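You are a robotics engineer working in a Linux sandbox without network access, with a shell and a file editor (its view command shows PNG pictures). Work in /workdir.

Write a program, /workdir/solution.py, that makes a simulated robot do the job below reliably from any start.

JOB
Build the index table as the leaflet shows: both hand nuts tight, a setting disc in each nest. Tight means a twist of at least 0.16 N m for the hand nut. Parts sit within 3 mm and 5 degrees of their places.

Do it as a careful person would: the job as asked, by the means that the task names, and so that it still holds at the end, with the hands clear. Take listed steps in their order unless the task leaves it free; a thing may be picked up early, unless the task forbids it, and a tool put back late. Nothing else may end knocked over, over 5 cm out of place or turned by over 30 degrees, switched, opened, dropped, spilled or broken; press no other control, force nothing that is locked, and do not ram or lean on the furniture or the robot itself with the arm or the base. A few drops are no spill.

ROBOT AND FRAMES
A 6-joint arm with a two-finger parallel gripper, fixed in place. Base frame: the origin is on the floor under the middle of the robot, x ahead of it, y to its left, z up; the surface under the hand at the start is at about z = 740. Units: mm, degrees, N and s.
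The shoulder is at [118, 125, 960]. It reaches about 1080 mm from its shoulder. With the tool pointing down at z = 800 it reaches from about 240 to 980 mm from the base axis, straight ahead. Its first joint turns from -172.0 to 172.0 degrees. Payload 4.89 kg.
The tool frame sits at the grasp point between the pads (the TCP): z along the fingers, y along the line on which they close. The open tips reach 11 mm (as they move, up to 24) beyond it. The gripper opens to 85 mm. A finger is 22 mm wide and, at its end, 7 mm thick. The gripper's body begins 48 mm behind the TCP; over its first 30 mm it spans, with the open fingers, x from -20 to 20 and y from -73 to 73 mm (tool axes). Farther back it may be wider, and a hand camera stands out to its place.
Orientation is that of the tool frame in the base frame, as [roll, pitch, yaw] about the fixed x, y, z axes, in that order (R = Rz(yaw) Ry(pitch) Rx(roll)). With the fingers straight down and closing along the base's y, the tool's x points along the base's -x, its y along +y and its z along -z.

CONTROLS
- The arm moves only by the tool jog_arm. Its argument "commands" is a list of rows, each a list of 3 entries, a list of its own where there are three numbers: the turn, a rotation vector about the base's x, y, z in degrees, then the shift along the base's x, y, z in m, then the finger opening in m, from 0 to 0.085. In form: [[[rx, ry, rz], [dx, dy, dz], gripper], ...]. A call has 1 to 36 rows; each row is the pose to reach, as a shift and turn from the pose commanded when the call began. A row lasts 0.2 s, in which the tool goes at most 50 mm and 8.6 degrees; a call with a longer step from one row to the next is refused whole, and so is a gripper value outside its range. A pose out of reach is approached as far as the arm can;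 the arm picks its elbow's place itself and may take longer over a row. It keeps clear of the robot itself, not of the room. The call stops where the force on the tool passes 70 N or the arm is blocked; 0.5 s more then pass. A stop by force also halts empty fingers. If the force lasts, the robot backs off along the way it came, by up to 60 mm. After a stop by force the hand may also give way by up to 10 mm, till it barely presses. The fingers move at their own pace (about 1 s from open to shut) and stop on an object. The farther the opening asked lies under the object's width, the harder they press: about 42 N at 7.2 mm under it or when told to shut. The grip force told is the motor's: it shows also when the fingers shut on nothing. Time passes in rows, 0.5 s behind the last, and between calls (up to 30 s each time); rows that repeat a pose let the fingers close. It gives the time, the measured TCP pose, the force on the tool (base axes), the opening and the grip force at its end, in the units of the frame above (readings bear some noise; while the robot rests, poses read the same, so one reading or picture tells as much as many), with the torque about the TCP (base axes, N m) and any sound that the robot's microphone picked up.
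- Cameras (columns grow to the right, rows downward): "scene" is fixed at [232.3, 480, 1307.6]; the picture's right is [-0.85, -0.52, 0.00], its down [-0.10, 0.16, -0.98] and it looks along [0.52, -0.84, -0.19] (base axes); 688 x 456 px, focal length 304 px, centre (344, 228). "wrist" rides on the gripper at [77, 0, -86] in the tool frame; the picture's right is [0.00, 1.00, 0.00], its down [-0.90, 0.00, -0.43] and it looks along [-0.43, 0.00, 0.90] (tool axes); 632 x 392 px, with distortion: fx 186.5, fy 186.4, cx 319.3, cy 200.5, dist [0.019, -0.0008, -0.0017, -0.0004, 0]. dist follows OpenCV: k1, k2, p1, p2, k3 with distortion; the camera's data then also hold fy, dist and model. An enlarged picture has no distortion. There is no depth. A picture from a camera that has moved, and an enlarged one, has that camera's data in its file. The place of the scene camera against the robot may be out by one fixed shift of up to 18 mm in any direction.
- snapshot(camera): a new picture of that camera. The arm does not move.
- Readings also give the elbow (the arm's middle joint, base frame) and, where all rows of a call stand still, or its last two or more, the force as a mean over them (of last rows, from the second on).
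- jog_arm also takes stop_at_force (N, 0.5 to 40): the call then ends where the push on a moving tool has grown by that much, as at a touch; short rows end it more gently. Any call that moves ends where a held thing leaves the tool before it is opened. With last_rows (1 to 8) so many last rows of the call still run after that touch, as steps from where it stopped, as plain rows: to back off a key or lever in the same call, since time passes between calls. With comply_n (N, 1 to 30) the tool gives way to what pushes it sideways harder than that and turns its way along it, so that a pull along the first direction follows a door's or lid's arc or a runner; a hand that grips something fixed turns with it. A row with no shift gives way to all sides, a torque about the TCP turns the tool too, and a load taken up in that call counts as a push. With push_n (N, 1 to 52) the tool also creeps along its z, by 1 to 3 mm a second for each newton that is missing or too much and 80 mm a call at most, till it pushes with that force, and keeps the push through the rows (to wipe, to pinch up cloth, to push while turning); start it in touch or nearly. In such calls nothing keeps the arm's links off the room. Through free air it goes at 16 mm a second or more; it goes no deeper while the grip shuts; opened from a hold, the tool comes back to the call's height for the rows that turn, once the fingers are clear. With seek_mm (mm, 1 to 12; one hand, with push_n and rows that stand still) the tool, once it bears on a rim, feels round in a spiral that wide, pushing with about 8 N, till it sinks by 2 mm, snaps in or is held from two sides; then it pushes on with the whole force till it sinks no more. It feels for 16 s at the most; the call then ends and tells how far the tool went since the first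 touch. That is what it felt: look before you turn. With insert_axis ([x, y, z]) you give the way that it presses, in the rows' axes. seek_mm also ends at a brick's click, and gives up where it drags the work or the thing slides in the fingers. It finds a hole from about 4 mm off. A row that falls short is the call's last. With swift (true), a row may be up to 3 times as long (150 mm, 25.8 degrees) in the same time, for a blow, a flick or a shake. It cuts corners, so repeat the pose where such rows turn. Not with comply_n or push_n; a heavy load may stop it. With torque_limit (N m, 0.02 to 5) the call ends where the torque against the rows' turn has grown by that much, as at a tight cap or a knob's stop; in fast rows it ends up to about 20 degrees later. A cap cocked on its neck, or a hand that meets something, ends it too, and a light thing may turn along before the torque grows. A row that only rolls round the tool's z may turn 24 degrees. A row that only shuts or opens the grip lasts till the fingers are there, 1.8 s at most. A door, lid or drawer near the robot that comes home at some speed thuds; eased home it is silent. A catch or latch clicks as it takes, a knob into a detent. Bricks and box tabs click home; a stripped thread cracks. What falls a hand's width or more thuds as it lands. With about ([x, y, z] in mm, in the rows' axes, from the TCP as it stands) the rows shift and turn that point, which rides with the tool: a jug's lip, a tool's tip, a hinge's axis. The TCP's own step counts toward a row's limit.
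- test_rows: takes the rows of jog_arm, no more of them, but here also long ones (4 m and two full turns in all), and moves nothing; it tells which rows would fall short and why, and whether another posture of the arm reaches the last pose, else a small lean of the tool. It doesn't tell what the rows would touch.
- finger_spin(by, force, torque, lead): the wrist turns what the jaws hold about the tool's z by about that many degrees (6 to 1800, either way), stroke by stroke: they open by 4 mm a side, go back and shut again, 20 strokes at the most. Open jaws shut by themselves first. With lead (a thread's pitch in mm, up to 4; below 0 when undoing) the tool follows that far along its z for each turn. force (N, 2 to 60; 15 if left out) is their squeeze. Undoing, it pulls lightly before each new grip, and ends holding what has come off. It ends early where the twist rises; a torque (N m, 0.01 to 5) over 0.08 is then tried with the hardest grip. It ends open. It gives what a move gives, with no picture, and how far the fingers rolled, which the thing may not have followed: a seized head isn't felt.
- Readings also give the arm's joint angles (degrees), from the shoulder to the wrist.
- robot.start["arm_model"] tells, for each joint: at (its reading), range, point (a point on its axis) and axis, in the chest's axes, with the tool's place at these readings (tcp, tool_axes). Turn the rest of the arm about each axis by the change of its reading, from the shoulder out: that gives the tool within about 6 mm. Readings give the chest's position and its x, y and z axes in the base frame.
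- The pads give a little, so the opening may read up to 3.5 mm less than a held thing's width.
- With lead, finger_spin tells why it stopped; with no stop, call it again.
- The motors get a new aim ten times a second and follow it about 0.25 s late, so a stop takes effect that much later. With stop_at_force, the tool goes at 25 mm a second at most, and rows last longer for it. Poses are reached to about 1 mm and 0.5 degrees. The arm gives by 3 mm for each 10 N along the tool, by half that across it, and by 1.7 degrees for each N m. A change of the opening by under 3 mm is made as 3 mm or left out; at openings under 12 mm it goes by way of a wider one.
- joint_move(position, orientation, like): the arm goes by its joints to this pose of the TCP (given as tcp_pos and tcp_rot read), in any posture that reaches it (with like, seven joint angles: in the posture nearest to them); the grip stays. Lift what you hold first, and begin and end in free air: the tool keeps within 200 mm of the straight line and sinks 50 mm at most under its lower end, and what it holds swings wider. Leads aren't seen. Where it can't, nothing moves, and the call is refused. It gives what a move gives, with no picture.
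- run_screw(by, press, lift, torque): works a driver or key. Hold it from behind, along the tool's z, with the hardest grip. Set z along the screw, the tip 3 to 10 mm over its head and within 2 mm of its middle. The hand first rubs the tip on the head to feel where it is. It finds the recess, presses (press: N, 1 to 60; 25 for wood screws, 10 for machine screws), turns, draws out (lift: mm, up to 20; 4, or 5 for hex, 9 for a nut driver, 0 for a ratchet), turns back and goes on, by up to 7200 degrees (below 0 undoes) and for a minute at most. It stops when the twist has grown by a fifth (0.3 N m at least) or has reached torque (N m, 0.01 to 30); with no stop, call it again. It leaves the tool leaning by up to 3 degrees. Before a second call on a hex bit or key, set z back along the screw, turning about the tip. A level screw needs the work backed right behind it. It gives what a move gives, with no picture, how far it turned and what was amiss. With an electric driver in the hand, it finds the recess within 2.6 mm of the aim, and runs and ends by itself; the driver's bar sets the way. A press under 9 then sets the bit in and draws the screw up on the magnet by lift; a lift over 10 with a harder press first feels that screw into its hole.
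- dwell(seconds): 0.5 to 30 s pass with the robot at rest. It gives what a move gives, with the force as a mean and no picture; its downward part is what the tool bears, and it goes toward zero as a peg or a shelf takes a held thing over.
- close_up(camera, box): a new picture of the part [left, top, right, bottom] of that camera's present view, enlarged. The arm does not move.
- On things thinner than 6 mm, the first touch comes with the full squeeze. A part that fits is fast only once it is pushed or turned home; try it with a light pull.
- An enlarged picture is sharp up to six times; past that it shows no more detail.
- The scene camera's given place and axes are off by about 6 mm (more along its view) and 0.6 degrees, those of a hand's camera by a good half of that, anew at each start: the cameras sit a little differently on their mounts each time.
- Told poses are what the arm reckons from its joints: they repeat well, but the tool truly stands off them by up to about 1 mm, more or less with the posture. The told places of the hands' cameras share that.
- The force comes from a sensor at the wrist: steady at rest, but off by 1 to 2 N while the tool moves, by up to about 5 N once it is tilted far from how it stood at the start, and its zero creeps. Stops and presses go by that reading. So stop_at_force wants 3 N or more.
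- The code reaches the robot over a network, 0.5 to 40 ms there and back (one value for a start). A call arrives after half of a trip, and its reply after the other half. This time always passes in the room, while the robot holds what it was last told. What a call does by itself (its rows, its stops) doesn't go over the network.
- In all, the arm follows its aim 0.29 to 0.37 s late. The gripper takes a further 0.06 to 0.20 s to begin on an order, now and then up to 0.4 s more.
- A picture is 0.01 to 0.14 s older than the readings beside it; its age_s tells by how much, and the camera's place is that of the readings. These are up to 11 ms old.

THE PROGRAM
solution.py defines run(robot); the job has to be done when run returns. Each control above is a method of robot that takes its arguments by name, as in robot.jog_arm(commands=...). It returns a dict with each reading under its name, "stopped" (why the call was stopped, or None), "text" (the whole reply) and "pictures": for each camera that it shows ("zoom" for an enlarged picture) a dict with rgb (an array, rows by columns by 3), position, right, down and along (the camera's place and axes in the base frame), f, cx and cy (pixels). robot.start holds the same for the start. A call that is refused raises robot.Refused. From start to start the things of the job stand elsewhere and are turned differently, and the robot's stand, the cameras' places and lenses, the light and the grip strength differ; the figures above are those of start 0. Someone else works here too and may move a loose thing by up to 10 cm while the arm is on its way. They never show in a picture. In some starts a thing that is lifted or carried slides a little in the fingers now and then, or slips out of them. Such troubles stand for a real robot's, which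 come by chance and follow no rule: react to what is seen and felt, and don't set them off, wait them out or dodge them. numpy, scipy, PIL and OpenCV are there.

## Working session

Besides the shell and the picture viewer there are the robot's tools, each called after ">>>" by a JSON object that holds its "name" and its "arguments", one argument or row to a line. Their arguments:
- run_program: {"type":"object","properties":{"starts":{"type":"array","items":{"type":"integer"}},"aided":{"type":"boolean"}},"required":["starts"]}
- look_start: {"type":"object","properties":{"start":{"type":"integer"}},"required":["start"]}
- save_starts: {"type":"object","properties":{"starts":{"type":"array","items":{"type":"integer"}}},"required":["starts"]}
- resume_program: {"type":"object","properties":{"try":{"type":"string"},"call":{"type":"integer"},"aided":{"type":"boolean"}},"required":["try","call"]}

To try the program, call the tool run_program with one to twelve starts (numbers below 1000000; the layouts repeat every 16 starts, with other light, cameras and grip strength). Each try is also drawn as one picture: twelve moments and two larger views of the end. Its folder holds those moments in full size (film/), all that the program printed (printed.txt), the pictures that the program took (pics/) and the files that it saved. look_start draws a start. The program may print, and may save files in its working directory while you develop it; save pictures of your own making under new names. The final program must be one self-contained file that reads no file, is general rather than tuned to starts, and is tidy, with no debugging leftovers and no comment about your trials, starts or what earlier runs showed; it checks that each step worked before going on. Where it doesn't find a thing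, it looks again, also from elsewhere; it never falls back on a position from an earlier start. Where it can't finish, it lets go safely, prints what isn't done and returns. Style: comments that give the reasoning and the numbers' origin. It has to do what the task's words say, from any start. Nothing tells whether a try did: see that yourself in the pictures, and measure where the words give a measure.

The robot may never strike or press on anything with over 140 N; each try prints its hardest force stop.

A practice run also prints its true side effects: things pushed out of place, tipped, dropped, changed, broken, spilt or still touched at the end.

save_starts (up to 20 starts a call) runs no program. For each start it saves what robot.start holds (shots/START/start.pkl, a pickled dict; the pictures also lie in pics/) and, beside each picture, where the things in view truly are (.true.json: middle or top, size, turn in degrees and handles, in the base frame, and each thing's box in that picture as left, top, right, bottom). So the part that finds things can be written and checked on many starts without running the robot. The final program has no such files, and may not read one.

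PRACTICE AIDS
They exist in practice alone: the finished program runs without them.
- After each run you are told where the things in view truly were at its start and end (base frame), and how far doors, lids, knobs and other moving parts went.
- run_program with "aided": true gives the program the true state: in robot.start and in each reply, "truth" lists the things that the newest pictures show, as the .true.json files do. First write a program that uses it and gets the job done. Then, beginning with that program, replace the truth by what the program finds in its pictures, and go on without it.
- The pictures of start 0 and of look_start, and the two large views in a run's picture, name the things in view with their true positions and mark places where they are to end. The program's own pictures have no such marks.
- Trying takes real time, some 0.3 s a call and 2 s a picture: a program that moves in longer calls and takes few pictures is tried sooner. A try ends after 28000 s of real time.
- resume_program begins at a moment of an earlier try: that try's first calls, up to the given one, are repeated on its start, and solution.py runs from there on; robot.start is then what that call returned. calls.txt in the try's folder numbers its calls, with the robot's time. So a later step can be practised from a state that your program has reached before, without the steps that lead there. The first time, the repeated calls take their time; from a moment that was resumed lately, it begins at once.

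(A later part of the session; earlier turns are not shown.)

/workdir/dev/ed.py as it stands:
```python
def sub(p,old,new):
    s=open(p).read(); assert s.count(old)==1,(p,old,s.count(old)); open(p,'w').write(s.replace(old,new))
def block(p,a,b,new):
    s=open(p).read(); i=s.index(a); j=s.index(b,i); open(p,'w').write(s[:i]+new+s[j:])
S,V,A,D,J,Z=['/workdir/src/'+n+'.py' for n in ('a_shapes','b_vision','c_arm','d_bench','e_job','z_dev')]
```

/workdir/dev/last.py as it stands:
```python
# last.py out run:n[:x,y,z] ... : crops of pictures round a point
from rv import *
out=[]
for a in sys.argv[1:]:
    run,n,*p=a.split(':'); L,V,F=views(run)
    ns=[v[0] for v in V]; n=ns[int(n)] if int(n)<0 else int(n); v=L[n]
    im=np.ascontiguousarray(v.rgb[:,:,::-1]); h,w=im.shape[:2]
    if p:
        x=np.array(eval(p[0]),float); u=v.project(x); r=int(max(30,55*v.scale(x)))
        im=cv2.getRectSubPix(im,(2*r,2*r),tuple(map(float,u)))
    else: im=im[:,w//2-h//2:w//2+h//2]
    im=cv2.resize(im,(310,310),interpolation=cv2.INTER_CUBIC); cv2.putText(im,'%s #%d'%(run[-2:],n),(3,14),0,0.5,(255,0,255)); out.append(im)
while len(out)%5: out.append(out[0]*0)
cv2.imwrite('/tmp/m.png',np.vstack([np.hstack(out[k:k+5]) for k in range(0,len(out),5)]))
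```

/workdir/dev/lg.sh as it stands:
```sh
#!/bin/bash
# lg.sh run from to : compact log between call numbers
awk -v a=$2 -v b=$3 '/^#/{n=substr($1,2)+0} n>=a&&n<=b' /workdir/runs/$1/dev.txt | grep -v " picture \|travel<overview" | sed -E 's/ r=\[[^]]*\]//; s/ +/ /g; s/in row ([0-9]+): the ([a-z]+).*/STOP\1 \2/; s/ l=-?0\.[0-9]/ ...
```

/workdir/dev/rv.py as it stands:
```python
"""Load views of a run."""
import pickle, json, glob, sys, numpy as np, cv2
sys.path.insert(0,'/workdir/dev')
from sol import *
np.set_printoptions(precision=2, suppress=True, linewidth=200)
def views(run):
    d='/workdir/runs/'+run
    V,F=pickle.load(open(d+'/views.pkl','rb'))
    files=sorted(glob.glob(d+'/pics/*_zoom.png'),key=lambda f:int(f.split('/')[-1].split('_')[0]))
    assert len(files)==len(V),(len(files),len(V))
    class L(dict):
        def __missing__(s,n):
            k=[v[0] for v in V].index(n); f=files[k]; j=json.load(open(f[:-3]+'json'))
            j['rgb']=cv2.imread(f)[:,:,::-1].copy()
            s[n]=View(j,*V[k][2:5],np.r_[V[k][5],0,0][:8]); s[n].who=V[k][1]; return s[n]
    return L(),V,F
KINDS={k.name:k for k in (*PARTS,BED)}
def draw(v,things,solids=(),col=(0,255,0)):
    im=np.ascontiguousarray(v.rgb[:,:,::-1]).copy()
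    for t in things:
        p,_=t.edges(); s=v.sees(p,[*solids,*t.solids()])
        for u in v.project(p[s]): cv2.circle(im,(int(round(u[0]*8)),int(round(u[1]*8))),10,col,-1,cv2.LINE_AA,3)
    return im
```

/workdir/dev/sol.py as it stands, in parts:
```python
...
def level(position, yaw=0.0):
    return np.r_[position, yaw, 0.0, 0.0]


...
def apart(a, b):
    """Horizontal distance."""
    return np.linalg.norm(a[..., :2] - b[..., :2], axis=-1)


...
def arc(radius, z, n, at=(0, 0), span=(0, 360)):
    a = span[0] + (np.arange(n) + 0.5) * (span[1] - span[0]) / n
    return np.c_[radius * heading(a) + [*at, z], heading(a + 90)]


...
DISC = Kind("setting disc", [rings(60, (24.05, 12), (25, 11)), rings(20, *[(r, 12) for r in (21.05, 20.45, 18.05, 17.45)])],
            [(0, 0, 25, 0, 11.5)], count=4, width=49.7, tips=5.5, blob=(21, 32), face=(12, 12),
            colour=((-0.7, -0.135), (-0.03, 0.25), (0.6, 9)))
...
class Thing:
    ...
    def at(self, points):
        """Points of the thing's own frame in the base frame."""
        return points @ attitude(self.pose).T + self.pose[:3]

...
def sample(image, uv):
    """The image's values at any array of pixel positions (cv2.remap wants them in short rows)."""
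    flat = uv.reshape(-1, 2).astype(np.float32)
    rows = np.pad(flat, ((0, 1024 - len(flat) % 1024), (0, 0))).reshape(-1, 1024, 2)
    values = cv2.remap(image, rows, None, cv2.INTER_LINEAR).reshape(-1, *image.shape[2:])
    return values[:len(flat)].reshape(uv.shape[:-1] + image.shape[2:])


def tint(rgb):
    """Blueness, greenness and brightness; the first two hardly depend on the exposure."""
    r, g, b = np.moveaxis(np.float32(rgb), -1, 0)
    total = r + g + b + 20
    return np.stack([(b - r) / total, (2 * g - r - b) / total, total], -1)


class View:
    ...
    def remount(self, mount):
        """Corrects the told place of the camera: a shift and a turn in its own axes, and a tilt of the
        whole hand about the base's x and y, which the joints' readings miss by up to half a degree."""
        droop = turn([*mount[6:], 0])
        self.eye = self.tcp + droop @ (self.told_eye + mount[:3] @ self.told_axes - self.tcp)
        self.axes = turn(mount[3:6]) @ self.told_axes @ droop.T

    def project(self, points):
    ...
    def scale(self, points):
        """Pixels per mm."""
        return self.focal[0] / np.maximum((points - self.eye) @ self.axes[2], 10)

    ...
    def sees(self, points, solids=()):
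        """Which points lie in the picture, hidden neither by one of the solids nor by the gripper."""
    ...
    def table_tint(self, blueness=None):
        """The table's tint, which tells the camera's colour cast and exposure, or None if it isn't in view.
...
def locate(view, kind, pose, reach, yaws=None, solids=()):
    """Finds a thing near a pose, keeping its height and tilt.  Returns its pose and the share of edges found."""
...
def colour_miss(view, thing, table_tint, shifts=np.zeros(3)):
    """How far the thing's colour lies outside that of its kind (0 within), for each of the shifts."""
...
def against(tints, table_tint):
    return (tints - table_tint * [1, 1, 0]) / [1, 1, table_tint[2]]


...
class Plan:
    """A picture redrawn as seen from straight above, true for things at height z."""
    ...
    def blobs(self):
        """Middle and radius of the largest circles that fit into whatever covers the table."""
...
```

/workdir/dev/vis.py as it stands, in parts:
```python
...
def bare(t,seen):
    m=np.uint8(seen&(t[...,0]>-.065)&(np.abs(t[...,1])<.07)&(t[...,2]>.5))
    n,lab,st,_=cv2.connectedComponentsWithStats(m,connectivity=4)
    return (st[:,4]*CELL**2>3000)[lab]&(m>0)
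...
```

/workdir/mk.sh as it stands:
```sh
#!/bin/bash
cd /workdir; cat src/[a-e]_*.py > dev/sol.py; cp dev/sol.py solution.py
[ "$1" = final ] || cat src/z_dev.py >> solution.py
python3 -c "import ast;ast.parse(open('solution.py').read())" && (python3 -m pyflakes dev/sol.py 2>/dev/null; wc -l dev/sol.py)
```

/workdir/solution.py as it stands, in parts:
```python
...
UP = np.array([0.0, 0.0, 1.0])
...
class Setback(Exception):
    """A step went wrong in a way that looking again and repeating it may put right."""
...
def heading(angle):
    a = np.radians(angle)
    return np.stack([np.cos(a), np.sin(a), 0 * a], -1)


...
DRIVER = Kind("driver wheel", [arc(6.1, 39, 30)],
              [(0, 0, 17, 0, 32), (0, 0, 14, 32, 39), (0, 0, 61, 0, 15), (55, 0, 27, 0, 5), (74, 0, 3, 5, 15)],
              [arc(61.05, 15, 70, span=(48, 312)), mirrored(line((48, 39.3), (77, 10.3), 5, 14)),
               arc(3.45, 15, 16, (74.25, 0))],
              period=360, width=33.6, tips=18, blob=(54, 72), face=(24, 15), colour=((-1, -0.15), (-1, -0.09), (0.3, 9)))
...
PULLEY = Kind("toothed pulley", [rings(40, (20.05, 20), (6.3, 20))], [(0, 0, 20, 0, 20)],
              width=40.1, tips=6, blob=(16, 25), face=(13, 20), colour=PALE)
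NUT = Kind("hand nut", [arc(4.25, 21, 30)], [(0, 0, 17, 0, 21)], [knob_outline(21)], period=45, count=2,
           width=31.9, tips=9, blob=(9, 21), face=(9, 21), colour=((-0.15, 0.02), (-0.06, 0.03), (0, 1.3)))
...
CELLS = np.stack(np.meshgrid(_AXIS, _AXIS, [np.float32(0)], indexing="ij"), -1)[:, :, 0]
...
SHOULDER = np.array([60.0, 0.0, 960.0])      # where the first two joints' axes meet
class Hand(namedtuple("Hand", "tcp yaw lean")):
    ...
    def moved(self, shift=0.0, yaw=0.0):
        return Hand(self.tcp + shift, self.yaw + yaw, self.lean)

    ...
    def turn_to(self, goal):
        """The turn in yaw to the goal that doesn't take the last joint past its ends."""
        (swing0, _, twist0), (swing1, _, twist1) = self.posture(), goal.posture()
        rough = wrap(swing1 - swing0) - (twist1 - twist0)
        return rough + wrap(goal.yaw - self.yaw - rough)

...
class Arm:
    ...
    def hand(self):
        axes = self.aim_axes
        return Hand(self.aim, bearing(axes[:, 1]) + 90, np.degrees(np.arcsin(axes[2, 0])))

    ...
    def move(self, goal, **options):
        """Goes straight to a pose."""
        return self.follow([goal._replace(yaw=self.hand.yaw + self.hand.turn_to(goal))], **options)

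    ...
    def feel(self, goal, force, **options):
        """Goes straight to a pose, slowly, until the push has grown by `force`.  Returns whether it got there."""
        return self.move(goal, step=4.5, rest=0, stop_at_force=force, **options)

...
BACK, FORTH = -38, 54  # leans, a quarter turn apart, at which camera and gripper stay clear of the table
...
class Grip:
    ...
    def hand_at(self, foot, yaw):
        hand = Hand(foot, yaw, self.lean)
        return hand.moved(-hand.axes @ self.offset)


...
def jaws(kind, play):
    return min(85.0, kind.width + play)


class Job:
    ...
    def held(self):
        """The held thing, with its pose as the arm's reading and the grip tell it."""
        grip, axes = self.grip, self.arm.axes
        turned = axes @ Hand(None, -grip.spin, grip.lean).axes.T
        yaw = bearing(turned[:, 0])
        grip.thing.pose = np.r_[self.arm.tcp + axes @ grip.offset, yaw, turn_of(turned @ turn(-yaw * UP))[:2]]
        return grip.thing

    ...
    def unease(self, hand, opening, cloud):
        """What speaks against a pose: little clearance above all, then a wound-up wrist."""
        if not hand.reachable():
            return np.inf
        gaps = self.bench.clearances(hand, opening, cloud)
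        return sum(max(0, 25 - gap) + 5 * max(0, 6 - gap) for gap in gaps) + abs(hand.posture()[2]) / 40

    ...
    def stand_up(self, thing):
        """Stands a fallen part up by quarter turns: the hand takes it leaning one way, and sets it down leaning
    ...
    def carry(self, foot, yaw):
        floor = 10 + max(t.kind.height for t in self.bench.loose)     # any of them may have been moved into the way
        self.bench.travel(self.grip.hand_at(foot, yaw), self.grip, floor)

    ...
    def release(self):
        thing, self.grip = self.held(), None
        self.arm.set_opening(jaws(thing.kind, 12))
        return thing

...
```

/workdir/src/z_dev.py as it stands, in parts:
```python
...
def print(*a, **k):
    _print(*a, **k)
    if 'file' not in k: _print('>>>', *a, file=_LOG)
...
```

```bash
cd /workdir && dev/lg.sh 027_start34 105 140 170; dev/lg.sh 027_start34 429 450 170; echo; dev/lg.sh 027_start32 118 175 170; cd dev; python3 last.py 027_start34:109 027_start34:123:272,-398,765 027_start34:125:272,-398,765 027_start34:127:272,-398,765 027_start34:139 027_start32:473:360,-942,750 027_start32:475:360,-942,750 027_start32:465:608,-511,810
```

```text
#105 travel<carry n=8 p=[ 272.1 -396.8 796.7] y=104.9 l=9.8 e=[-0.2 -0.1 0. ] F=[0.1, 0.2, -0.8] T=[-0.03, 0.03, 0.02] w=26.0 
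#106 set_down<put_on n=7 p=[ 272. -397.1 788.3] y=104.9 l=9.8 e=[-0.3 -0.4 22.6] F=[0.0, 0.2, 0.9] T=[-0.04, 0.0, 0.01] w=26.0 STOP4 force
#107 set_opening<release n=1 p=[ 272.1 -397.1 788.3] y=104.9 l=9.8 e=[0.1 0. 0. ] F=[-0.1, 0.2, 0.1] T=[-0.05, -0.02, 0.01] w=36.8 
#108 travel<pick n=6 p=[ 272. -397.2 806.2] y=112.5 e=[-0.3 0.6 0.8] F=[-0.3, 0.4, 0.0] T=[-0.07, -0.06, -0.02] w=85.2 
 locate sight short bush q=0.32 x [ 276.68 -407.4 740.44 -0. 0. 0. ] d [ 4.38 -9.56 0. 0. ]
>>> short bush: the short bush isn't where it was
#110 set_opening<let_go n=1 p=[ 272. -397.2 806.2] y=112.5 e=[-0.2 0.4 0.5] F=[-0.5, 0.3, -0.2] T=[-0.06, -0.08, -0.01] w=85.2 
#111 rise<let_go n=3 p=[ 272.1 -397.3 910.7] y=112.4 e=[-0. 0.2 0.3] F=[-0.2, 0.4, -0.2] T=[-0.07, -0.03, -0.01] w=85.2 
 stock missing ['short bush', 'toothed pulley'] [('driver wheel', 214.0, -556.0), ('hand nut', 55.0, -568.0), ('star wheel', 294.0, -751.0), ('dial plate', 583.0, -195.0)
#122 travel<hunt n=24 p=[ 285.9 -393. 930.2] y=-159.2 e=[-0.4 -0.5 -0.2] F=[0.0, 0.6, 0.2] T=[-0.09, -0.01, 0.0] w=85.2 
#124 travel<hunt n=18 p=[ 275.1 -412.5 930.7] y=100.8 e=[-0. 0.1 0.3] F=[0.0, 0.6, -0.1] T=[-0.1, 0.0, 0.0] w=85.2 
#126 travel<hunt n=18 p=[ 257.6 -397.7 930.3] y=0.8 e=[ 0.3 0.4 -0.1] F=[0.3, 0.3, 0.0] T=[-0.04, 0.01, 0.01] w=85.2 
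>>> hunt #123 at [ 272. -398.] best 0.70 up [ 272. -398. 20. 0. 0. 0.]
#129 travel<pick n=17 p=[ 272. -397.5 825.1] y=97.5 e=[-0.2 0. 0.1] F=[-0.4, 0.1, 0.3] T=[-0.03, -0.06, 0.01] w=85.2 
 locate sight short bush q=0.88 x [ 272.56 -397.99 759.98 0. 0. 0. ] d [ 0.33 -0.47 0. 0. ]
#131 pick<put_on n=4 p=[ 272.2 -397.9 805.4] y=97.5 e=[-0.4 0.1 -0.4] F=[-0.5, 0.5, 0.5] T=[-0.1, -0.07, 0.02] w=42.4 
#132 reach_for<pick n=5 p=[ 272.4 -398.4 787.2] y=97.5 e=[-0.2 -0.4 0.4] F=[-0.3, 0.2, 0.3] T=[-0.04, -0.07, 0.02] w=42.4 
 locate pick short bush q=0.94 x [ 272.73 -398.1 759.98 0. 0. 0. ] d [ 0.17 -0.12 0. 0. ]
#134 set_opening<grasp n=1 p=[ 272.4 -398.4 787.4] y=97.5 e=[-0.1 -0.3 0.5] F=[-0.3, 0.2, 0.3] T=[-0.04, -0.06, 0.01] w=26.0 
#135 travel<carry n=5 p=[ 272.9 -397.2 796.1] y=97.6 e=[0.4 0.5 0.2] F=[-0.6, 0.6, 0.3] T=[-0.1, -0.1, 0.02] w=26.0 
#136 set_down<put_on n=7 p=[ 273. -397.6 786.5] y=97.6 e=[ 0.5 0.1 21.6] F=[-0.3, 0.4, 0.0] T=[-0.06, -0.08, 0.01] w=26.0 STOP4 force
#137 set_opening<release n=1 p=[ 273. -397.6 786.5] y=97.6 e=[0. 0. 0.] F=[-0.3, 0.2, 0.4] T=[-0.04, -0.05, 0.01] w=36.8 
#138 travel<pick n=5 p=[ 273. -397.2 806. ] y=97.5 e=[0. 0.2 0.6] F=[-0.3, 0.1, -0.2] T=[-0.03, -0.04, 0.0] w=85.2 
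 locate sight short bush q=0.35 x [ 272.26 -409.13 740.44 -0. 0. 0. ] d [ -0.7 -11.78 0. 0. ]
>>> short bush: the short bush isn't where it was
#140 set_opening<let_go n=1 p=[ 273. -397.2 806. ] y=97.5 e=[0. 0.1 0.4] F=[-0.2, 0.3, -0.4] T=[-0.05, -0.04, -0.02] w=85.2 
#429 travel<pick n=21 p=[ 272.1 -396.4 825.9] y=127.5 e=[ 0.1 0.2 -0.1] F=[-0.5, 0.7, 0.3] T=[-0.11, -0.07, -0.01] w=85.2 
 locate sight short bush q=0.93 x [ 272.43 -396.63 760.96 0. 0. 0. ] d [ 0.43 -0.06 0. 0. ]
#431 pick<put_on n=4 p=[ 272.1 -396.4 807. ] y=127.5 e=[-0.3 0.2 0.2] F=[-0.7, 0.8, 0.4] T=[-0.1, -0.11, 0.01] w=42.8 
#432 reach_for<pick n=5 p=[ 272.1 -396.8 788.1] y=127.5 e=[-0.3 -0.2 0.3] F=[-0.3, 0.6, 0.6] T=[-0.09, -0.04, 0.0] w=42.8 
 locate pick short bush q=0.92 x [ 272.42 -396.71 760.96 0. 0. 0. ] d [-0.01 -0.07 0. 0. ]
#434 set_opening<grasp n=1 p=[ 272.1 -397. 788.3] y=127.5 e=[-0.2 -0.3 0.4] F=[-0.4, 0.8, 0.7] T=[-0.14, -0.08, 0.0] w=25.2 
#435 travel<carry n=8 p=[ 335.1 -412.2 795.3] y=127.5 e=[ 0.1 0.3 -0.5] F=[-0.3, 0.4, 0.5] T=[-0.07, -0.06, 0.02] w=25.2 
#436 set_down<put_on n=7 p=[ 335.3 -412.3 767.6] y=127.5 e=[0.3 0.2 2.8] F=[-0.5, 1.0, 0.5] T=[-0.14, -0.09, 0.02] w=24.8 STOP7 force
#437 set_opening<release n=1 p=[ 335.4 -412.2 767.6] y=127.5 e=[0.1 0.1 0. ] F=[-0.3, 0.6, 0.4] T=[-0.1, -0.07, 0.01] w=37.2 
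#438 travel<pick n=6 p=[ 335.4 -412.2 805.1] y=112.5 e=[ 0. 0. -0.3] F=[-0.4, 0.8, 0.2] T=[-0.13, -0.06, -0.01] w=85.2 
 locate sight short bush q=0.93 x [ 335.51 -412.34 740.44 -0. 0. 0. ] d [ 0.15 -0.13 0. 0. ]
#440 pick<put_on n=4 p=[ 335.3 -412.1 786.5] y=112.5 e=[-0.2 0.2 0.2] F=[-0.2, 0.8, 0.5] T=[-0.12, -0.04, 0.01] w=42.8 
#441 reach_for<pick n=5 p=[ 335.3 -412.3 767.2] y=112.5 e=[-0.2 0. -0.1] F=[-0.1, 0.7, 0.7] T=[-0.11, -0.03, 0.03] w=42.8 
 locate pick short bush q=0.98 x [ 335.64 -412.6 740.44 -0. 0. 0. ] d [ 0.13 -0.26 0. 0. ]
#443 set_opening<grasp n=1 p=[ 335.3 -412.3 767.3] y=112.5 e=[-0.1 0. 0.1] F=[-0.3, 0.9, 0.4] T=[-0.12, -0.05, 0.03] w=26.0 
#444 travel<carry n=12 p=[ 441.3 -495.2 873.3] y=111.9 e=[ 0.3 -0.5 -0. ] F=[-0.5, 0.8, 0.0] T=[-0.12, -0.07, 0.0] w=26.0 
 fit check_work assembly q=0.85 x [ 474.22 -461.23 740.44 224.34 0. 0. ] d [-2.74 -1.08 0. 0.07 0. 0. ]
 locate check_grip short bush q=0.97 x [ 441.34 -494.9 846.44 -1. 0.13 -0.06] d [-0.14 0.62 0. 0. ]
 refine check_grip short bush q=0.97 x [ 441.31 -494.96 846.33 -1. 0.14 0.26] d [-0.03 -0.06 -0.1 0. 0.01 0.32]
#447 thread_on<put_on n=2 p=[ 438.3 -496.3 862.6] y=111.9 e=[-0.2 0.1 0.3] F=[-0.1, 0.9, 0.7] T=[-0.14, -0.02, 0.01] w=26.0 
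#448 lower<thread_on n=17 p=[ 438.5 -496.3 786.5] y=111.8 e=[ 0. 0. -0.2] F=[-0.5, 0.4, 0.4] T=[-0.06, -0.08, 0.02] w=26.0 
#449 set_opening<release n=1 p=[ 438.5 -496.3 786.6] y=111.6 e=[0. 0. 0.1] F=[-0.6, 0.5, 0.7] T=[-0.08, -0.08, 0.02] w=36.8 
#450 inspect<put_on n=4 p=[ 438.3 -496. 877.5] y=111.6 e=[-0.2 0.3 0.1] F=[-0.2, 0.6, 0.1] T=[-0.08, -0.03, 0.0] w=36.8 

 stock missing ['setting disc'] [('hand nut', 459.0, -419.0), ('hand nut', 776.0, -494.0), ('dial plate', 714.0, -205.0), ('disc nest', 948.0, -182.0), ('disc nest', 908.
#119 travel<pick n=28 p=[ 646.2 -554.6 815.4] y=123.1 e=[-0. 0.2 -0.3] F=[-0.2, 0.7, -0.5] T=[-0.1, -0.02, 0.0] w=85.0 
#120 travel<pick n=9 p=[ 629.3 -672.7 816. ] y=90.0 e=[-0.2 -0.1 0.3] F=[-0.3, 0.8, -0.5] T=[-0.12, -0.02, 0.0] w=85.0 
 locate sight toothed pulley q=0.28 x [ 634.01 -669.71 740.68 0. 0. 0. ] d [4.47 2.9 0. 0. ]
 locate sight toothed pulley q=0.99 x [ 633.84 -674.72 740.68 0. 0. 0. ] d [ 4.29 -2.11 0. 0. ]
#122 travel<stand_up n=16 p=[ 592.7 -631.4 815.5] y=0.0 e=[-0.1 -0.4 -0.2] F=[-0.1, -0.1, 0.1] T=[0.0, -0.02, 0.0] w=85.0 
 locate sight toothed pulley q=0.96 x [ 633.6 -674.46 740.68 0. 0. 0. ] d [-0.25 0.25 0. 0. ]
#124 travel<stand_up n=21 p=[ 614.2 -658.3 836.5] y=143.2 l=-34.5 e=[ 0.1 -0.2 -0.3] F=[-0.2, 0.0, 1.4] T=[0.06, 0.08, 0.01] w=56.2 
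#125 travel<stand_up n=5 p=[ 625.9 -671.2 814.1] y=157.5 l=-38.0 e=[-0.3 0.2 0.1] F=[-0.1, 0.7, 1.9] T=[-0.02, 0.15, -0.03] w=56.2 
#126 reach_for<stand_up n=11 p=[ 626.1 -671.3 769.4] y=157.5 l=-38.0 e=[-0.1 0.1 0.4] F=[-0.5, 0.4, 1.9] T=[0.03, 0.11, 0.01] w=56.2 
#127 set_opening<grasp n=1 p=[ 626.1 -671.2 769.5] y=157.6 l=-38.1 e=[-0.1 0.2 0.3] F=[-0.6, 0.6, 2.0] T=[0.01, 0.1, 0.02] w=40.2 
#128 stand_up<pick n=3 p=[ 626.1 -671.4 813.6] y=157.5 l=-38.0 e=[-0.1 0. -0.4] F=[-0.1, 0.0, 1.0] T=[0.06, 0.12, 0.01] w=40.2 
#129 travel<carry n=24 p=[ 395.8 -736.8 796.3] y=37.6 l=54.0 e=[ 0.6 -0.4 0.3] F=[-1.6, 1.8, 1.5] T=[-0.25, 0.07, -0.21] w=40.2 
#130 set_down<stand_up n=7 p=[ 395.9 -736.7 768.3] y=37.6 l=54.0 e=[ 0.7 -0.3 3.3] F=[-0.3, 1.6, 3.2] T=[-0.27, 0.18, -0.13] w=40.2 STOP7 force
#131 set_opening<release n=1 p=[ 395.9 -736.7 768.3] y=37.7 l=53.9 e=[0. 0. 0.] F=[-0.8, 1.5, 2.6] T=[-0.27, 0.19, -0.13] w=51.9 
#132 stand_up<pick n=5 p=[ 395.5 -736.5 813.1] y=37.7 l=53.9 e=[-0.4 0.2 -0.2] F=[-0.8, 1.9, 1.6] T=[-0.23, 0.1, -0.19] w=51.9 
#133 travel<stand_up n=12 p=[ 409.9 -725.7 836.3] y=37.7 e=[-0.7 -0.4 0.6] F=[0.5, -0.1, 0.0] T=[0.02, 0.07, 0.0] w=84.6 
 locate sight toothed pulley q=0.78 x [ 412.32 -726.54 740.68 37.48 0. 0. ] d [ 1.75 -1.23 0. -0.18]
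#135 travel<stand_up n=10 p=[ 424.9 -716.5 818.1] y=37.5 l=-38.0 e=[-0. 0.4 0.2] F=[3.3, -0.9, -1.4] T=[0.01, 0.44, -0.26] w=56.2 
#136 reach_for<stand_up n=11 p=[ 425. -716.7 773.2] y=37.5 l=-38.0 e=[0.1 0.2 0.3] F=[2.7, -0.3, -1.8] T=[-0.07, 0.4, -0.18] w=56.2 
#137 set_opening<grasp n=1 p=[ 425. -716.6 773.2] y=37.5 l=-38.0 e=[0.1 0.2 0.2] F=[2.7, -0.1, -1.5] T=[-0.09, 0.4, -0.18] w=39.4 
#138 stand_up<pick n=3 p=[ 424.9 -716.7 817.8] y=37.5 l=-38.0 e=[-0. 0.2 -0.1] F=[3.1, -0.5, -2.4] T=[-0.07, 0.45, -0.23] w=39.4 
#139 travel<carry n=17 p=[ 394.8 -740.1 794.2] y=37.5 l=54.0 e=[-0.1 0.2 0.1] F=[-1.0, 1.5, 1.7] T=[-0.24, 0.13, -0.13] w=39.4 
#140 set_down<stand_up n=7 p=[ 394.8 -740.1 766.5] y=37.5 l=54.0 e=[-0.1 0.2 3.4] F=[-0.9, 1.2, 1.8] T=[-0.2, 0.1, -0.12] w=39.4 STOP7 force
#141 set_opening<release n=1 p=[ 394.8 -740.1 766.6] y=37.4 l=53.9 e=[0. 0. 0.1] F=[-1.0, 1.6, 2.1] T=[-0.24, 0.12, -0.15] w=52.3 
#142 stand_up<pick n=5 p=[ 394.7 -739.8 811.3] y=37.4 l=53.9 e=[-0.1 0.3 -0.2] F=[-0.5, 1.6, 1.2] T=[-0.17, 0.08, -0.14] w=52.3 
>>> toothed pulley: the toothed pulley lay upside down
#143 set_opening<let_go n=1 p=[ 394.6 -739.8 811.2] y=37.4 l=53.9 e=[-0.2 0.2 -0.3] F=[-0.4, 1.8, 1.1] T=[-0.18, 0.08, -0.15] w=52.3 
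#144 rise<let_go n=3 p=[ 395.3 -740.1 911. ] y=37.4 l=53.9 e=[ 0.6 -0.2 0.3] F=[-0.8, 1.2, 1.7] T=[-0.17, 0.1, -0.11] w=52.3 
>>> toothed pulley: the arm was stopped on its way
#146 set_opening<let_go n=1 p=[ 354.6 -624.7 1083.4] y=72.6 l=42.6 e=[-0.1 0. 0.3] F=[-0.1, 1.2, 0.7] T=[-0.16, 0.01, 0.0] w=85.0 
 stock missing [] [('hand nut', 458.0, -419.0), ('hand nut', 776.0, -494.0), ('toothed pulley', 404.0, -732.0), ('disc nest', 908.0, -83.0), ('dial plate', 714.0, -205.0)
#157 travel<pick n=36 p=[ 437. -659.3 815.5] y=122.1 e=[ 0. -0.1 -0.2] F=[0.2, -0.1, -0.5] T=[0.01, 0.04, 0.01] w=85.0 
#158 travel<pick n=7 p=[ 404.2 -731.7 816.2] y=105.0 e=[-0.3 0. 0.5] F=[-0.4, 0.3, -0.3] T=[-0.03, -0.05, 0.01] w=85.0 
 locate sight toothed pulley q=0.98 x [ 405.35 -731.72 740.68 0. 0. 0. ] d [0.88 0.01 0. 0. ]
 locate sight toothed pulley q=0.32 x [ 406.98 -736.3 740.68 0. 0. 0. ] d [ 2.51 -4.58 0. 0. ]
#160 pick<put_on n=4 p=[ 405.4 -731.8 795.2] y=105.0 e=[ 0. -0.1 0.1] F=[0.5, 0.2, -0.2] T=[-0.04, 0.06, 0.01] w=58.5 
#161 reach_for<pick n=6 p=[ 405.2 -731.7 768.6] y=105.0 e=[-0.2 0. -0.5] F=[0.0, 0.2, 0.2] T=[-0.03, 0.0, 0.02] w=58.5 
 locate pick toothed pulley q=0.99 x [ 405.56 -731.94 740.68 0. 0. 0. ] d [ 0.2 -0.22 0. 0. ]
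#163 set_opening<grasp n=1 p=[ 405.2 -731.7 768.6] y=105.0 e=[-0.1 0. -0.3] F=[0.2, 0.3, 0.2] T=[-0.05, 0.02, 0.02] w=40.2 
#164 travel<carry n=20 p=[ 533.9 -533.6 875.2] y=-135.1 e=[ 0.3 -0.1 0.6] F=[0.2, -0.6, -1.1] T=[0.08, 0.01, 0.01] w=40.2 
 fit check_work assembly q=0.85 x [ 569.98 -497.86 740.68 224.84 0. 0. ] d [ 0.73 0.11 0. -0.11 0. 0. ]
 locate check_grip toothed pulley q=0.89 x [ 534.65 -532.83 847.28 120.1 0. 0.14] d [0.59 0.55 0. 0. ]
 refine check_grip toothed pulley q=0.89 x [ 534.51 -532.83 847.41 120.1 0.24 0.36] d [-0.14 -0.01 0.13 0. 0.24 0.22]
#167 thread_on<put_on n=2 p=[ 534. -533.7 863.6] y=-135.1 e=[0.7 0.3 0. ] F=[-0.1, 0.2, -0.7] T=[-0.04, -0.02, 0.01] w=40.2 
#168 lower<thread_on n=9 p=[ 533.9 -534.2 834.7] y=-135.1 e=[ 0.4 -0.3 10.6] F=[-0.2, 0.3, 1.3] T=[-0.07, -0.02, 0.01] w=40.2 STOP9 force
#169 key_pulley<put_on n=6 p=[ 534.1 -534.1 834.6] y=-142.5 e=[ 0.2 0.1 -0.1] F=[-0.6, 1.1, 5.0] T=[-0.01, 0.06, 0.04] w=40.2 
#170 key_pulley<put_on n=6 p=[ 533.8 -534.2 834.6] y=-150.0 e=[-0.1 0. 1.5] F=[-0.8, 1.1, 4.2] T=[-0.01, -0.01, 0.04] w=40.2 
#171 key_pulley<put_on n=6 p=[ 533.9 -534.1 834.6] y=-157.4 e=[0. 0.1 1.3] F=[0.1, 0.6, 4.9] T=[0.05, 0.09, 0.04] w=40.2 
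#172 key_pulley<put_on n=6 p=[ 533.8 -534.1 834.6] y=-164.9 e=[-0.1 0.1 1.5] F=[-0.7, 0.8, 4.6] T=[0.02, 0.01, 0.04] w=40.2 
#173 key_pulley<put_on n=6 p=[ 533.7 -534.1 834.6] y=-172.4 e=[-0.2 0.1 1.4] F=[-0.3, 0.5, 4.7] T=[0.04, 0.05, 0.05] w=40.2 
#174 key_pulley<put_on n=6 p=[ 533.8 -534.1 834.6] y=-179.9 e=[-0.1 0.1 1.4] F=[-0.1, 0.5, 2.5] T=[-0.03, 0.01, 0.02] w=40.2 
#175 key_pulley<put_on n=6 p=[ 533.7 -534. 834.6] y=172.7 e=[-0.2 0.2 0.8] F=[-0.1, 0.8, 3.1] T=[-0.05, 0.05, 0.02] w=40.2 
```

View /tmp/m.png

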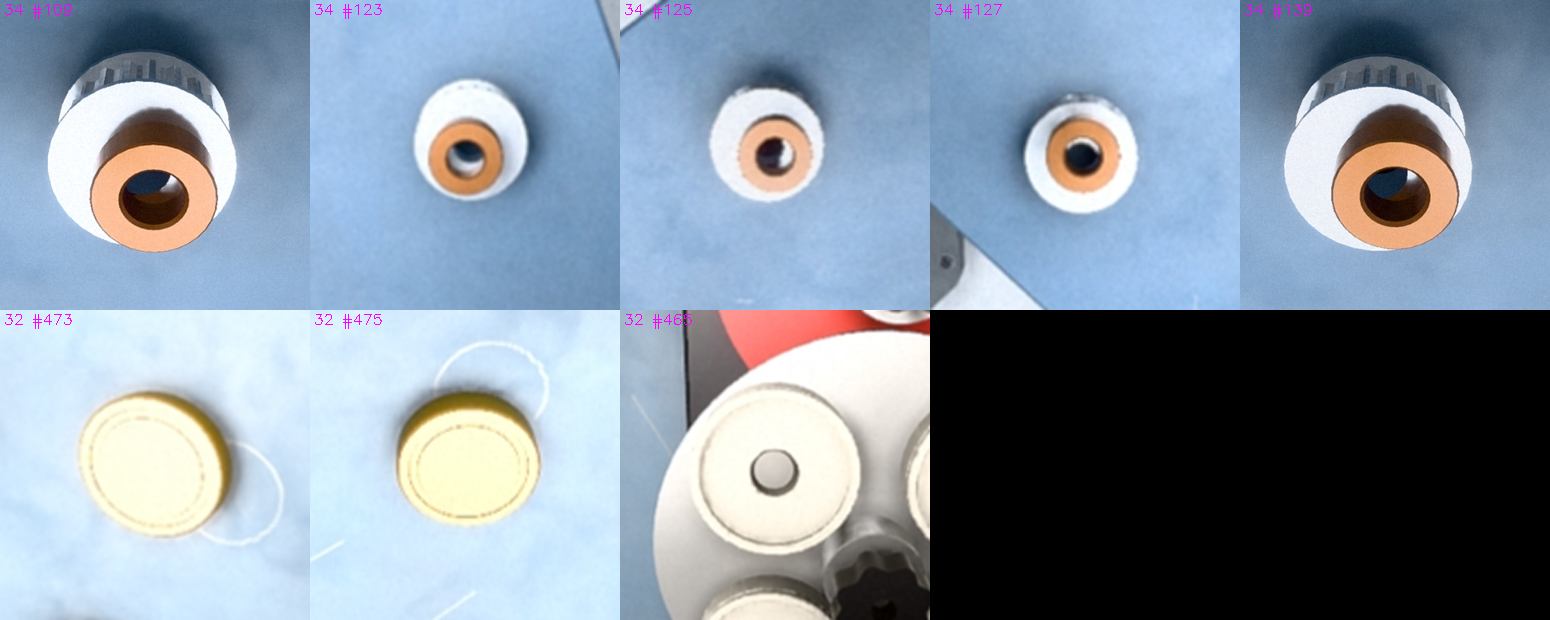

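```bash
cd /workdir && sed -n 143,147p runs/027_start32/calls.txt | cut -c1-400; grep "^#145" runs/027_start32/dev.txt | cut -c1-300; cd dev; cat > t9.py <<'E'
from rv import *
L,V,F=views('027_start32'); cal=[f for f in F if f[1]=='bed plate'][0][3]; tz=cal[2]; ims=[]
for n,who,*_ in V[:40]:
    if 'overview' not in who: continue
    v=L[n]; v.remount(cal[6:]); p=np.array([361,-942,tz])
    if not v.sees(p[None]+[0,0,12])[0]: continue
    tt=v.table_tint(); pl=Plan(v,tz+8,tt[0]); pose,q=locate(v,DISC,level(p),12); t=Thing(DISC,pose)
    ring=t.at(arc(12,12,40)[:,:3]); rgb=np.median(sample(v.rgb,v.project(ring)),0)
    print(n,q,pose[:2],rgb,against(tint(rgb),tt),colour_miss(v,t,tt),[(m[:2],r) for m,r in pl.blobs() if apart(m,p)<40])
    u=v.project(p); r=int(70*v.scale(p)); ims.append(cv2.resize(cv2.getRectSubPix(np.ascontiguousarray(v.rgb[:,:,::-1]),(2*r,2*r),tuple(map(float,u))),(200,200),interpolation=cv2.INTER_CUBIC))
cv2.imwrite('/tmp/m.png',np.hstack(ims))
E
python3 t9.py
```

```text
143 293.1 s jog_arm
144 294.4 s jog_arm
145 297.3 s jog_arm
146 298.2 s jog_arm
147 303.6 s jog_arm
#145 t=297.3 travel<overview n=26 p=[ 354.7 -624.7 1083.1] y=-175.1 l=6.7 e=[ 68.5  53.2 -17.6] r=[  32.8   26.4 -108.2] F=[0.0, 1.3, 0.0] T=[-0.11, 0.01, 0.01] w=85.0  
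8 0.4318132 [ 360.19 -942.24] [255. 252. 221.] [-0.12  0.03  1.14] 0.019953923523426065 [(array([ 360., -940.]), np.float32(26.492249))]
29 0.4060903 [ 359.17 -941.95] [255. 248. 182.] [-0.16  0.07  0.98] 0.0 [(array([ 360. , -942.5]), np.float32(25.468998))]
37 0.4294642 [ 360.59 -942.13] [255. 255. 225.] [-0.12  0.03  1.2 ] 0.019793199598789224 [(array([ 357.5, -940. ]), np.float32(26.47675))]
```

View /tmp/m.png

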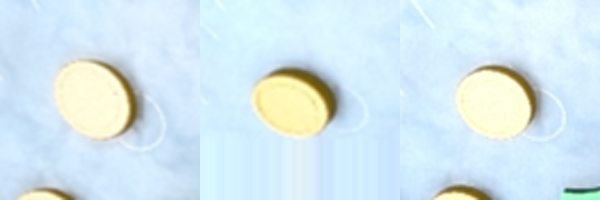

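```bash
cd /workdir && PYTHONPATH=dev python3 - <<'E'
from ed import *
block(J,"    def set_down(","    # ---- putting on",'''    def set_down(self, space=40):
        """Sets the held part on the table, where it can be gripped upright."""
        arm, bench, grip = self.arm, self.bench, self.grip
        grip.lean = np.clip(grip.lean, BACK, FORTH)
        opening, cloud = jaws(grip.thing.kind, 12), bench.cloud(but=grip.thing)
        for _ in range(4):
            spot = bench.free_spot(self.held(), space)
            hands = [grip.hand_at(spot, arm.hand.yaw + change) for change in range(-180, 180, 15)]
            yaw = min(hands, key=lambda h: self.unease(h, opening, cloud) + abs(arm.hand.turn_to(h)) / 10).yaw
            self.carry(spot + (DRIVER.height + 5) * UP, yaw)
            arm.feel(grip.hand_at(spot - 3 * UP, yaw), 5)
            if self.held().pose[2] < spot[2] + 6:
                break
            bench.bare[apart(CELLS, spot) < 70] = False       # something has been moved there
        thing = self.release()
        thing.pose = level(np.r_[thing.pose[:2], spot[2]], thing.pose[3])

''')
E
cat > dev/x_lay.py <<'E'

# ---- fault injection: lays a part on its side or upside down at some place
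_RNG = [None]; _DONE = set()
_p0 = Job.put_on
def _put(self, thing, step):
    if _RNG[0] is None: _RNG[0] = np.random.default_rng(int(self.arm.wide.rgb.sum()))
    rng, kind = _RNG[0], thing.kind
    if step.name not in _DONE and kind is step.kind and kind.on_side and apart(thing.pose, SHOULDER) < 800 and rng.random() < _P[kind.name]:
        _DONE.add(step.name)
        left = [2 if kind in (PULLEY, NUT) and rng.random() < 0.4 else 1]; n = left[0]
        thing.kind = replace(kind, turned=kind.on_side, flipped=None)
        sd, fs = self.set_down, self.bench.free_spot
        where = level(self.bench.bed.pose[:3] + rng.uniform(120, 380) * heading(rng.uniform(0, 360)))
        def free_spot(t, space): return fs(Thing(t.kind, where), 45 if left[0] == 1 else space)
        def set_down(space):
            sd(space); left[0] -= 1
            if not left[0]:
                self.arm.move(self.arm.hand.moved(45 * UP), step=15)
                raise Setback('injected %d quarter turns, at %s' % (n, np.round(thing.pose[:4])))
        self.set_down, self.bench.free_spot = set_down, free_spot
        try: self.stand_up(thing)
        finally: del self.set_down, self.bench.free_spot
    _DONE.add(step.name)
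    _p0(self, thing, step)
Job.put_on = _put
_P = {'tall bush': .6, 'short bush': .6, 'toothed pulley': .6, 'hand nut': .6, 'disc nest': .2, 'setting disc': .4}
E
./mk.sh && cat dev/x_lay.py >> solution.py
```

```text
1564 dev/sol.py
```

>>> {"name": "run_program", "arguments": {
  "starts": [33,37,38,39]
}}

```text
start 33: the program ran to its end; ended at 2633 s after 928 calls; force stops 0; side effects: none; picture: runs/028_start33/film.png
truly, at the start (base frame, mm): bed plate middle [548.0, -517.0, 788.0], turned 137.0 degrees; short bush middle [381.0, -389.0, 745.0], turned 41.0 degrees; tall bush middle [577.0, -238.0, 748.0], turned 68.0 degrees; driver wheel middle [228.0, -665.0, 759.0], turned -139.0 degrees; star wheel middle [436.0, -711.0, 755.0], turned -131.0 degrees; toothed pulley middle [316.0, -586.0, 750.0], turned -61.0 degrees; dial plate middle [985.0, -343.0, 753.0], turned 104.0 degrees; disc nest middle [706.0, -348.0, 748.0], turned -127.0 degrees; setting disc middle [294.0, -790.0, 746.0], turned -77.0 degrees; disc nest middle [689.0, -236.0, 748.0], turned -114.0 degrees; setting disc middle [155.0, -787.0, 746.0], turned -139.0 degrees; disc nest middle [851.0, -461.0, 748.0], turned -121.0 degrees; setting disc middle [226.0, -983.0, 746.0], turned -84.0 degrees; disc nest middle [805.0, -125.0, 748.0], turned 45.0 degrees; setting disc middle [175.0, -886.0, 746.0], turned 119.0 degrees; hand nut middle [77.0, -756.0, 750.0], turned 23.0 degrees
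truly, at the end (base frame, mm): bed plate middle [548.0, -516.0, 788.0], turned 137.0 degrees; driver wheel middle [503.0, -475.0, 786.0], turned 137.0 degrees; star wheel middle [588.0, -554.0, 788.0], turned -133.0 degrees; toothed pulley middle [511.0, -482.0, 808.0], turned -43.0 degrees; dial plate middle [588.0, -554.0, 810.0], turned 47.0 degrees; disc nest middle [706.0, -348.0, 748.0], turned -127.0 degrees; setting disc middle [294.0, -790.0, 746.0], turned -77.0 degrees; disc nest middle [689.0, -236.0, 748.0], turned -114.0 degrees; setting disc middle [155.0, -787.0, 746.0], turned -139.0 degrees; disc nest middle [851.0, -461.0, 748.0], turned -121.0 degrees; setting disc middle [226.0, -983.0, 746.0], turned -84.0 degrees; disc nest middle [805.0, -125.0, 748.0], turned 45.0 degrees; setting disc middle [175.0, -886.0, 746.0], turned 119.0 degrees; hand nut middle [747.0, -444.0, 756.0], turned 151.0 degrees; hand nut middle [511.0, -482.0, 829.0], turned -127.0 degrees; leaflet middle [736.0, -722.0, 873.0], turned -137.0 degrees
tall bush: injected 1 quarter turns, at [ 410. -578.  741.   52.]
tall bush: the tall bush isn't where it was
tall bush: the tall bush isn't where it was
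short bush: injected 1 quarter turns, at [ 765. -436.  741. -113.]
toothed pulley: injected 2 quarter turns, at [ 580. -235.  741.  112.]
toothed pulley: the toothed pulley lay upside down
hand nut on the star post: injected 1 quarter turns, at [ 750. -445.  741. -119.]
hand nut on the star post: the hand nut isn't where it was
hand nut on the star post: the hand nut isn't where it was
hand nut on the star post: the hand nut lies out of reach
hand nut on the star post: the hand nut isn't where it was
hand nut on the star post: the hand nut isn't where it was
hand nut on the star post: the hand nut isn't where it was
Not done (no hand nut was found): hand nut on the star post, disc nest 1, disc nest 2, disc nest 3, disc nest 4, setting disc 1, setting disc 2, setting disc 3, setting disc 4

start 37: the program ran to its end; ended at 2531 s after 889 calls; force stops 0; side effects: none; picture: runs/028_start37/film.png
truly, at the start (base frame, mm): bed plate middle [475.0, -542.0, 788.0], turned -130.0 degrees; short bush middle [470.0, -718.0, 745.0], turned -26.0 degrees; tall bush middle [396.0, -395.0, 748.0], turned 116.0 degrees; driver wheel middle [132.0, -655.0, 759.0], turned -21.0 degrees; star wheel middle [352.0, -772.0, 755.0], turned -130.0 degrees; toothed pulley middle [347.0, -421.0, 750.0], turned 44.0 degrees; dial plate middle [581.0, -257.0, 753.0], turned -129.0 degrees; disc nest middle [778.0, -123.0, 748.0], turned -74.0 degrees; setting disc middle [56.0, -802.0, 746.0], turned -84.0 degrees; disc nest middle [804.0, -480.0, 748.0], turned -24.0 degrees; setting disc middle [219.0, -802.0, 746.0], turned -126.0 degrees; disc nest middle [758.0, -302.0, 748.0], turned 61.0 degrees; setting disc middle [381.0, -969.0, 746.0], turned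 60.0 degrees; disc nest middle [703.0, -423.0, 748.0], turned -42.0 degrees; setting disc middle [292.0, -929.0, 746.0], turned -154.0 degrees; hand nut middle [206.0, -519.0, 750.0], turned 133.0 degrees
truly, at the end (base frame, mm): bed plate middle [475.0, -542.0, 788.0], turned -130.0 degrees; driver wheel middle [436.0, -589.0, 786.0], turned -131.0 degrees; star wheel middle [511.0, -499.0, 788.0], turned -130.0 degrees; toothed pulley middle [443.0, -581.0, 808.0], turned -133.0 degrees; dial plate middle [511.0, -499.0, 810.0], turned -130.0 degrees; disc nest middle [778.0, -123.0, 748.0], turned -74.0 degrees; setting disc middle [56.0, -802.0, 746.0], turned -84.0 degrees; disc nest middle [804.0, -480.0, 748.0], turned -24.0 degrees; setting disc middle [219.0, -802.0, 746.0], turned -126.0 degrees; disc nest middle [758.0, -302.0, 748.0], turned 61.0 degrees; setting disc middle [381.0, -969.0, 746.0], turned 60.0 degrees; disc nest middle [703.0, -423.0, 748.0], turned -42.0 degrees; setting disc middle [292.0, -929.0, 746.0], turned -154.0 degrees; hand nut middle [443.0, -580.0, 829.0], turned 149.0 degrees; hand nut middle [325.0, -835.0, 756.0], turned -79.0 degrees; leaflet middle [642.0, -783.0, 873.0], turned -142.0 degrees
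toothed pulley: injected 1 quarter turns, at [ 292. -537.  740.   68.]
toothed pulley: the toothed pulley lay upside down
hand nut on the driver post: injected 1 quarter turns, at [ 325. -836.  740.   10.]
hand nut on the driver post: the arm was stopped on its way
hand nut on the star post: the hand nut isn't where it was
hand nut on the star post: the hand nut isn't where it was
hand nut on the star post: the hand nut isn't where it was
hand nut on the star post: the hand nut isn't where it was
hand nut on the star post: the hand nut isn't where it was
hand nut on the star post: the fingers met something on the way down
hand nut on the star post: the hand nut isn't where it was
hand nut on the star post: the hand nut isn't where it was
hand nut on the star post: the hand nut isn't where it was
hand nut on the star post: the hand nut isn't where it was
hand nut on the star post: the hand nut isn't where it was
hand nut on the star post: the grip failed
Not done (the grip failed): hand nut on the star post, disc nest 1, disc nest 2, disc nest 3, disc nest 4, setting disc 1, setting disc 2, setting disc 3, setting disc 4

start 38: the program ran to its end; ended at 2665 s after 941 calls; force stops 0; side effects: none; picture: runs/028_start38/film.png
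truly, at the start (base frame, mm): bed plate middle [502.0, -498.0, 788.0], turned -137.0 degrees; short bush middle [695.0, -490.0, 745.0], turned 46.0 degrees; tall bush middle [478.0, -301.0, 748.0], turned -100.0 degrees; driver wheel middle [226.0, -604.0, 759.0], turned -136.0 degrees; star wheel middle [355.0, -729.0, 755.0], turned -127.0 degrees; toothed pulley middle [273.0, -478.0, 750.0], turned -65.0 degrees; dial plate middle [651.0, -175.0, 753.0], turned 40.0 degrees; disc nest middle [699.0, -362.0, 748.0], turned 23.0 degrees; setting disc middle [182.0, -867.0, 746.0], turned -17.0 degrees; disc nest middle [843.0, -399.0, 748.0], turned 37.0 degrees; setting disc middle [427.0, -883.0, 746.0], turned 179.0 degrees; disc nest middle [758.0, -77.0, 748.0], turned 127.0 degrees; setting disc middle [157.0, -731.0, 746.0], turned 172.0 degrees; disc nest middle [822.0, -306.0, 748.0], turned 39.0 degrees; setting disc middle [581.0, -592.0, 746.0], turned -40.0 degrees; hand nut middle [117.0, -665.0, 750.0], turned -136.0 degrees
truly, at the end (base frame, mm): bed plate middle [502.0, -498.0, 788.0], turned -137.0 degrees; driver wheel middle [457.0, -539.0, 786.0], turned -137.0 degrees; star wheel middle [543.0, -460.0, 788.0], turned -137.0 degrees; toothed pulley middle [465.0, -532.0, 808.0], turned 131.0 degrees; dial plate middle [543.0, -460.0, 810.0], turned 43.0 degrees; disc nest middle [699.0, -362.0, 748.0], turned 23.0 degrees; setting disc middle [182.0, -867.0, 746.0], turned -17.0 degrees; disc nest middle [843.0, -399.0, 748.0], turned 37.0 degrees; setting disc middle [427.0, -883.0, 746.0], turned 179.0 degrees; setting disc middle [157.0, -731.0, 746.0], turned 172.0 degrees; disc nest middle [822.0, -306.0, 748.0], turned 39.0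 degrees; setting disc middle [581.0, -592.0, 746.0], turned -40.0 degrees; hand nut middle [718.0, -447.0, 756.0], turned -39.0 degrees; hand nut middle [465.0, -532.0, 829.0], turned 6.0 degrees; leaflet middle [751.0, -692.0, 873.0], turned -135.0 degrees
tall bush: injected 1 quarter turns, at [ 472. -695.  741.   37.]
tall bush: the tall bush isn't where it was
toothed pulley: injected 2 quarter turns, at [ 438. -720.  741.   37.]
toothed pulley: the toothed pulley lay upside down
toothed pulley: the arm was stopped on its way
hand nut on the star post: injected 1 quarter turns, at [ 720. -448.  741. -129.]
hand nut on the star post: the hand nut isn't where it was
hand nut on the star post: the hand nut isn't where it was
hand nut on the star post: the hand nut isn't where it was
hand nut on the star post: the hand nut isn't where it was
hand nut on the star post: the hand nut isn't where it was
hand nut on the star post: the hand nut isn't where it was
hand nut on the star post: the hand nut isn't where it was
hand nut on the star post: the fingers met something on the way down
hand nut on the star post: the hand nut isn't where it was
hand nut on the star post: the hand nut isn't where it was
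hand nut on the star post: the hand nut isn't where it was
Not done (the hand nut isn't where it was): hand nut on the star post, disc nest 1, disc nest 2, disc nest 3, disc nest 4, setting disc 1, setting disc 2, setting disc 3, setting disc 4

start 39: the program ran to its end; ended at 2746 s after 962 calls; force stops 0; side effects: none; picture: runs/028_start39/film.png
truly, at the start (base frame, mm): bed plate middle [437.0, -552.0, 788.0], turned -159.0 degrees; short bush middle [322.0, -400.0, 745.0], turned 156.0 degrees; tall bush middle [408.0, -353.0, 748.0], turned 51.0 degrees; driver wheel middle [140.0, -650.0, 759.0], turned -128.0 degrees; star wheel middle [249.0, -766.0, 755.0], turned -43.0 degrees; toothed pulley middle [291.0, -451.0, 750.0], turned -124.0 degrees; dial plate middle [557.0, -243.0, 753.0], turned 48.0 degrees; disc nest middle [861.0, -410.0, 748.0], turned 97.0 degrees; setting disc middle [106.0, -870.0, 746.0], turned 40.0 degrees; disc nest middle [637.0, -426.0, 748.0], turned -115.0 degrees; setting disc middle [-8.0, -773.0, 746.0], turned 26.0 degrees; disc nest middle [756.0, -345.0, 748.0], turned -28.0 degrees; setting disc middle [435.0, -917.0, 746.0], turned 149.0 degrees; disc nest middle [862.0, -248.0, 748.0], turned -79.0 degrees; setting disc middle [172.0, -913.0, 746.0], turned -66.0 degrees; hand nut middle [179.0, -518.0, 750.0], turned 89.0 degrees
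truly, at the end (base frame, mm): bed plate middle [437.0, -552.0, 788.0], turned -159.0 degrees; driver wheel middle [379.0, -574.0, 786.0], turned -160.0 degrees; toothed pulley middle [390.0, -570.0, 808.0], turned 111.0 degrees; dial plate middle [489.0, -533.0, 810.0], turned 18.0 degrees; disc nest middle [861.0, -410.0, 748.0], turned 97.0 degrees; setting disc middle [106.0, -870.0, 746.0], turned 40.0 degrees; disc nest middle [637.0, -426.0, 748.0], turned -115.0 degrees; setting disc middle [-8.0, -773.0, 746.0], turned 26.0 degrees; disc nest middle [756.0, -345.0, 748.0], turned -28.0 degrees; setting disc middle [435.0, -917.0, 746.0], turned 149.0 degrees; disc nest middle [862.0, -248.0, 748.0], turned -79.0 degrees; setting disc middle [172.0, -913.0, 746.0], turned -66.0 degrees; hand nut middle [390.0, -570.0, 829.0], turned 86.0 degrees; hand nut middle [772.0, -436.0, 756.0], turned 77.0 degrees; leaflet middle [687.0, -748.0, 873.0], turned -123.0 degrees
short bush: the short bush isn't where it was
toothed pulley: injected 1 quarter turns, at [ 348. -433.  740.    7.]
toothed pulley: the toothed pulley lay upside down
hand nut on the driver post: injected 1 quarter turns, at [ 772. -435.  740.  -13.]
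hand nut on the star post: the hand nut isn't where it was
hand nut on the star post: the hand nut isn't where it was
hand nut on the star post: the hand nut isn't where it was
hand nut on the star post: the hand nut isn't where it was
hand nut on the star post: the hand nut isn't where it was
hand nut on the star post: the hand nut isn't where it was
hand nut on the star post: the hand nut isn't where it was
hand nut on the star post: the hand nut isn't where it was
hand nut on the star post: the hand nut isn't where it was
hand nut on the star post: the fingers met something on the way down
hand nut on the star post: the hand nut isn't where it was
hand nut on the star post: the hand nut isn't where it was
Not done (the hand nut isn't where it was): hand nut on the star post, disc nest 1, disc nest 2, disc nest 3, disc nest 4, setting disc 1, setting disc 2, setting disc 3, setting disc 4
```

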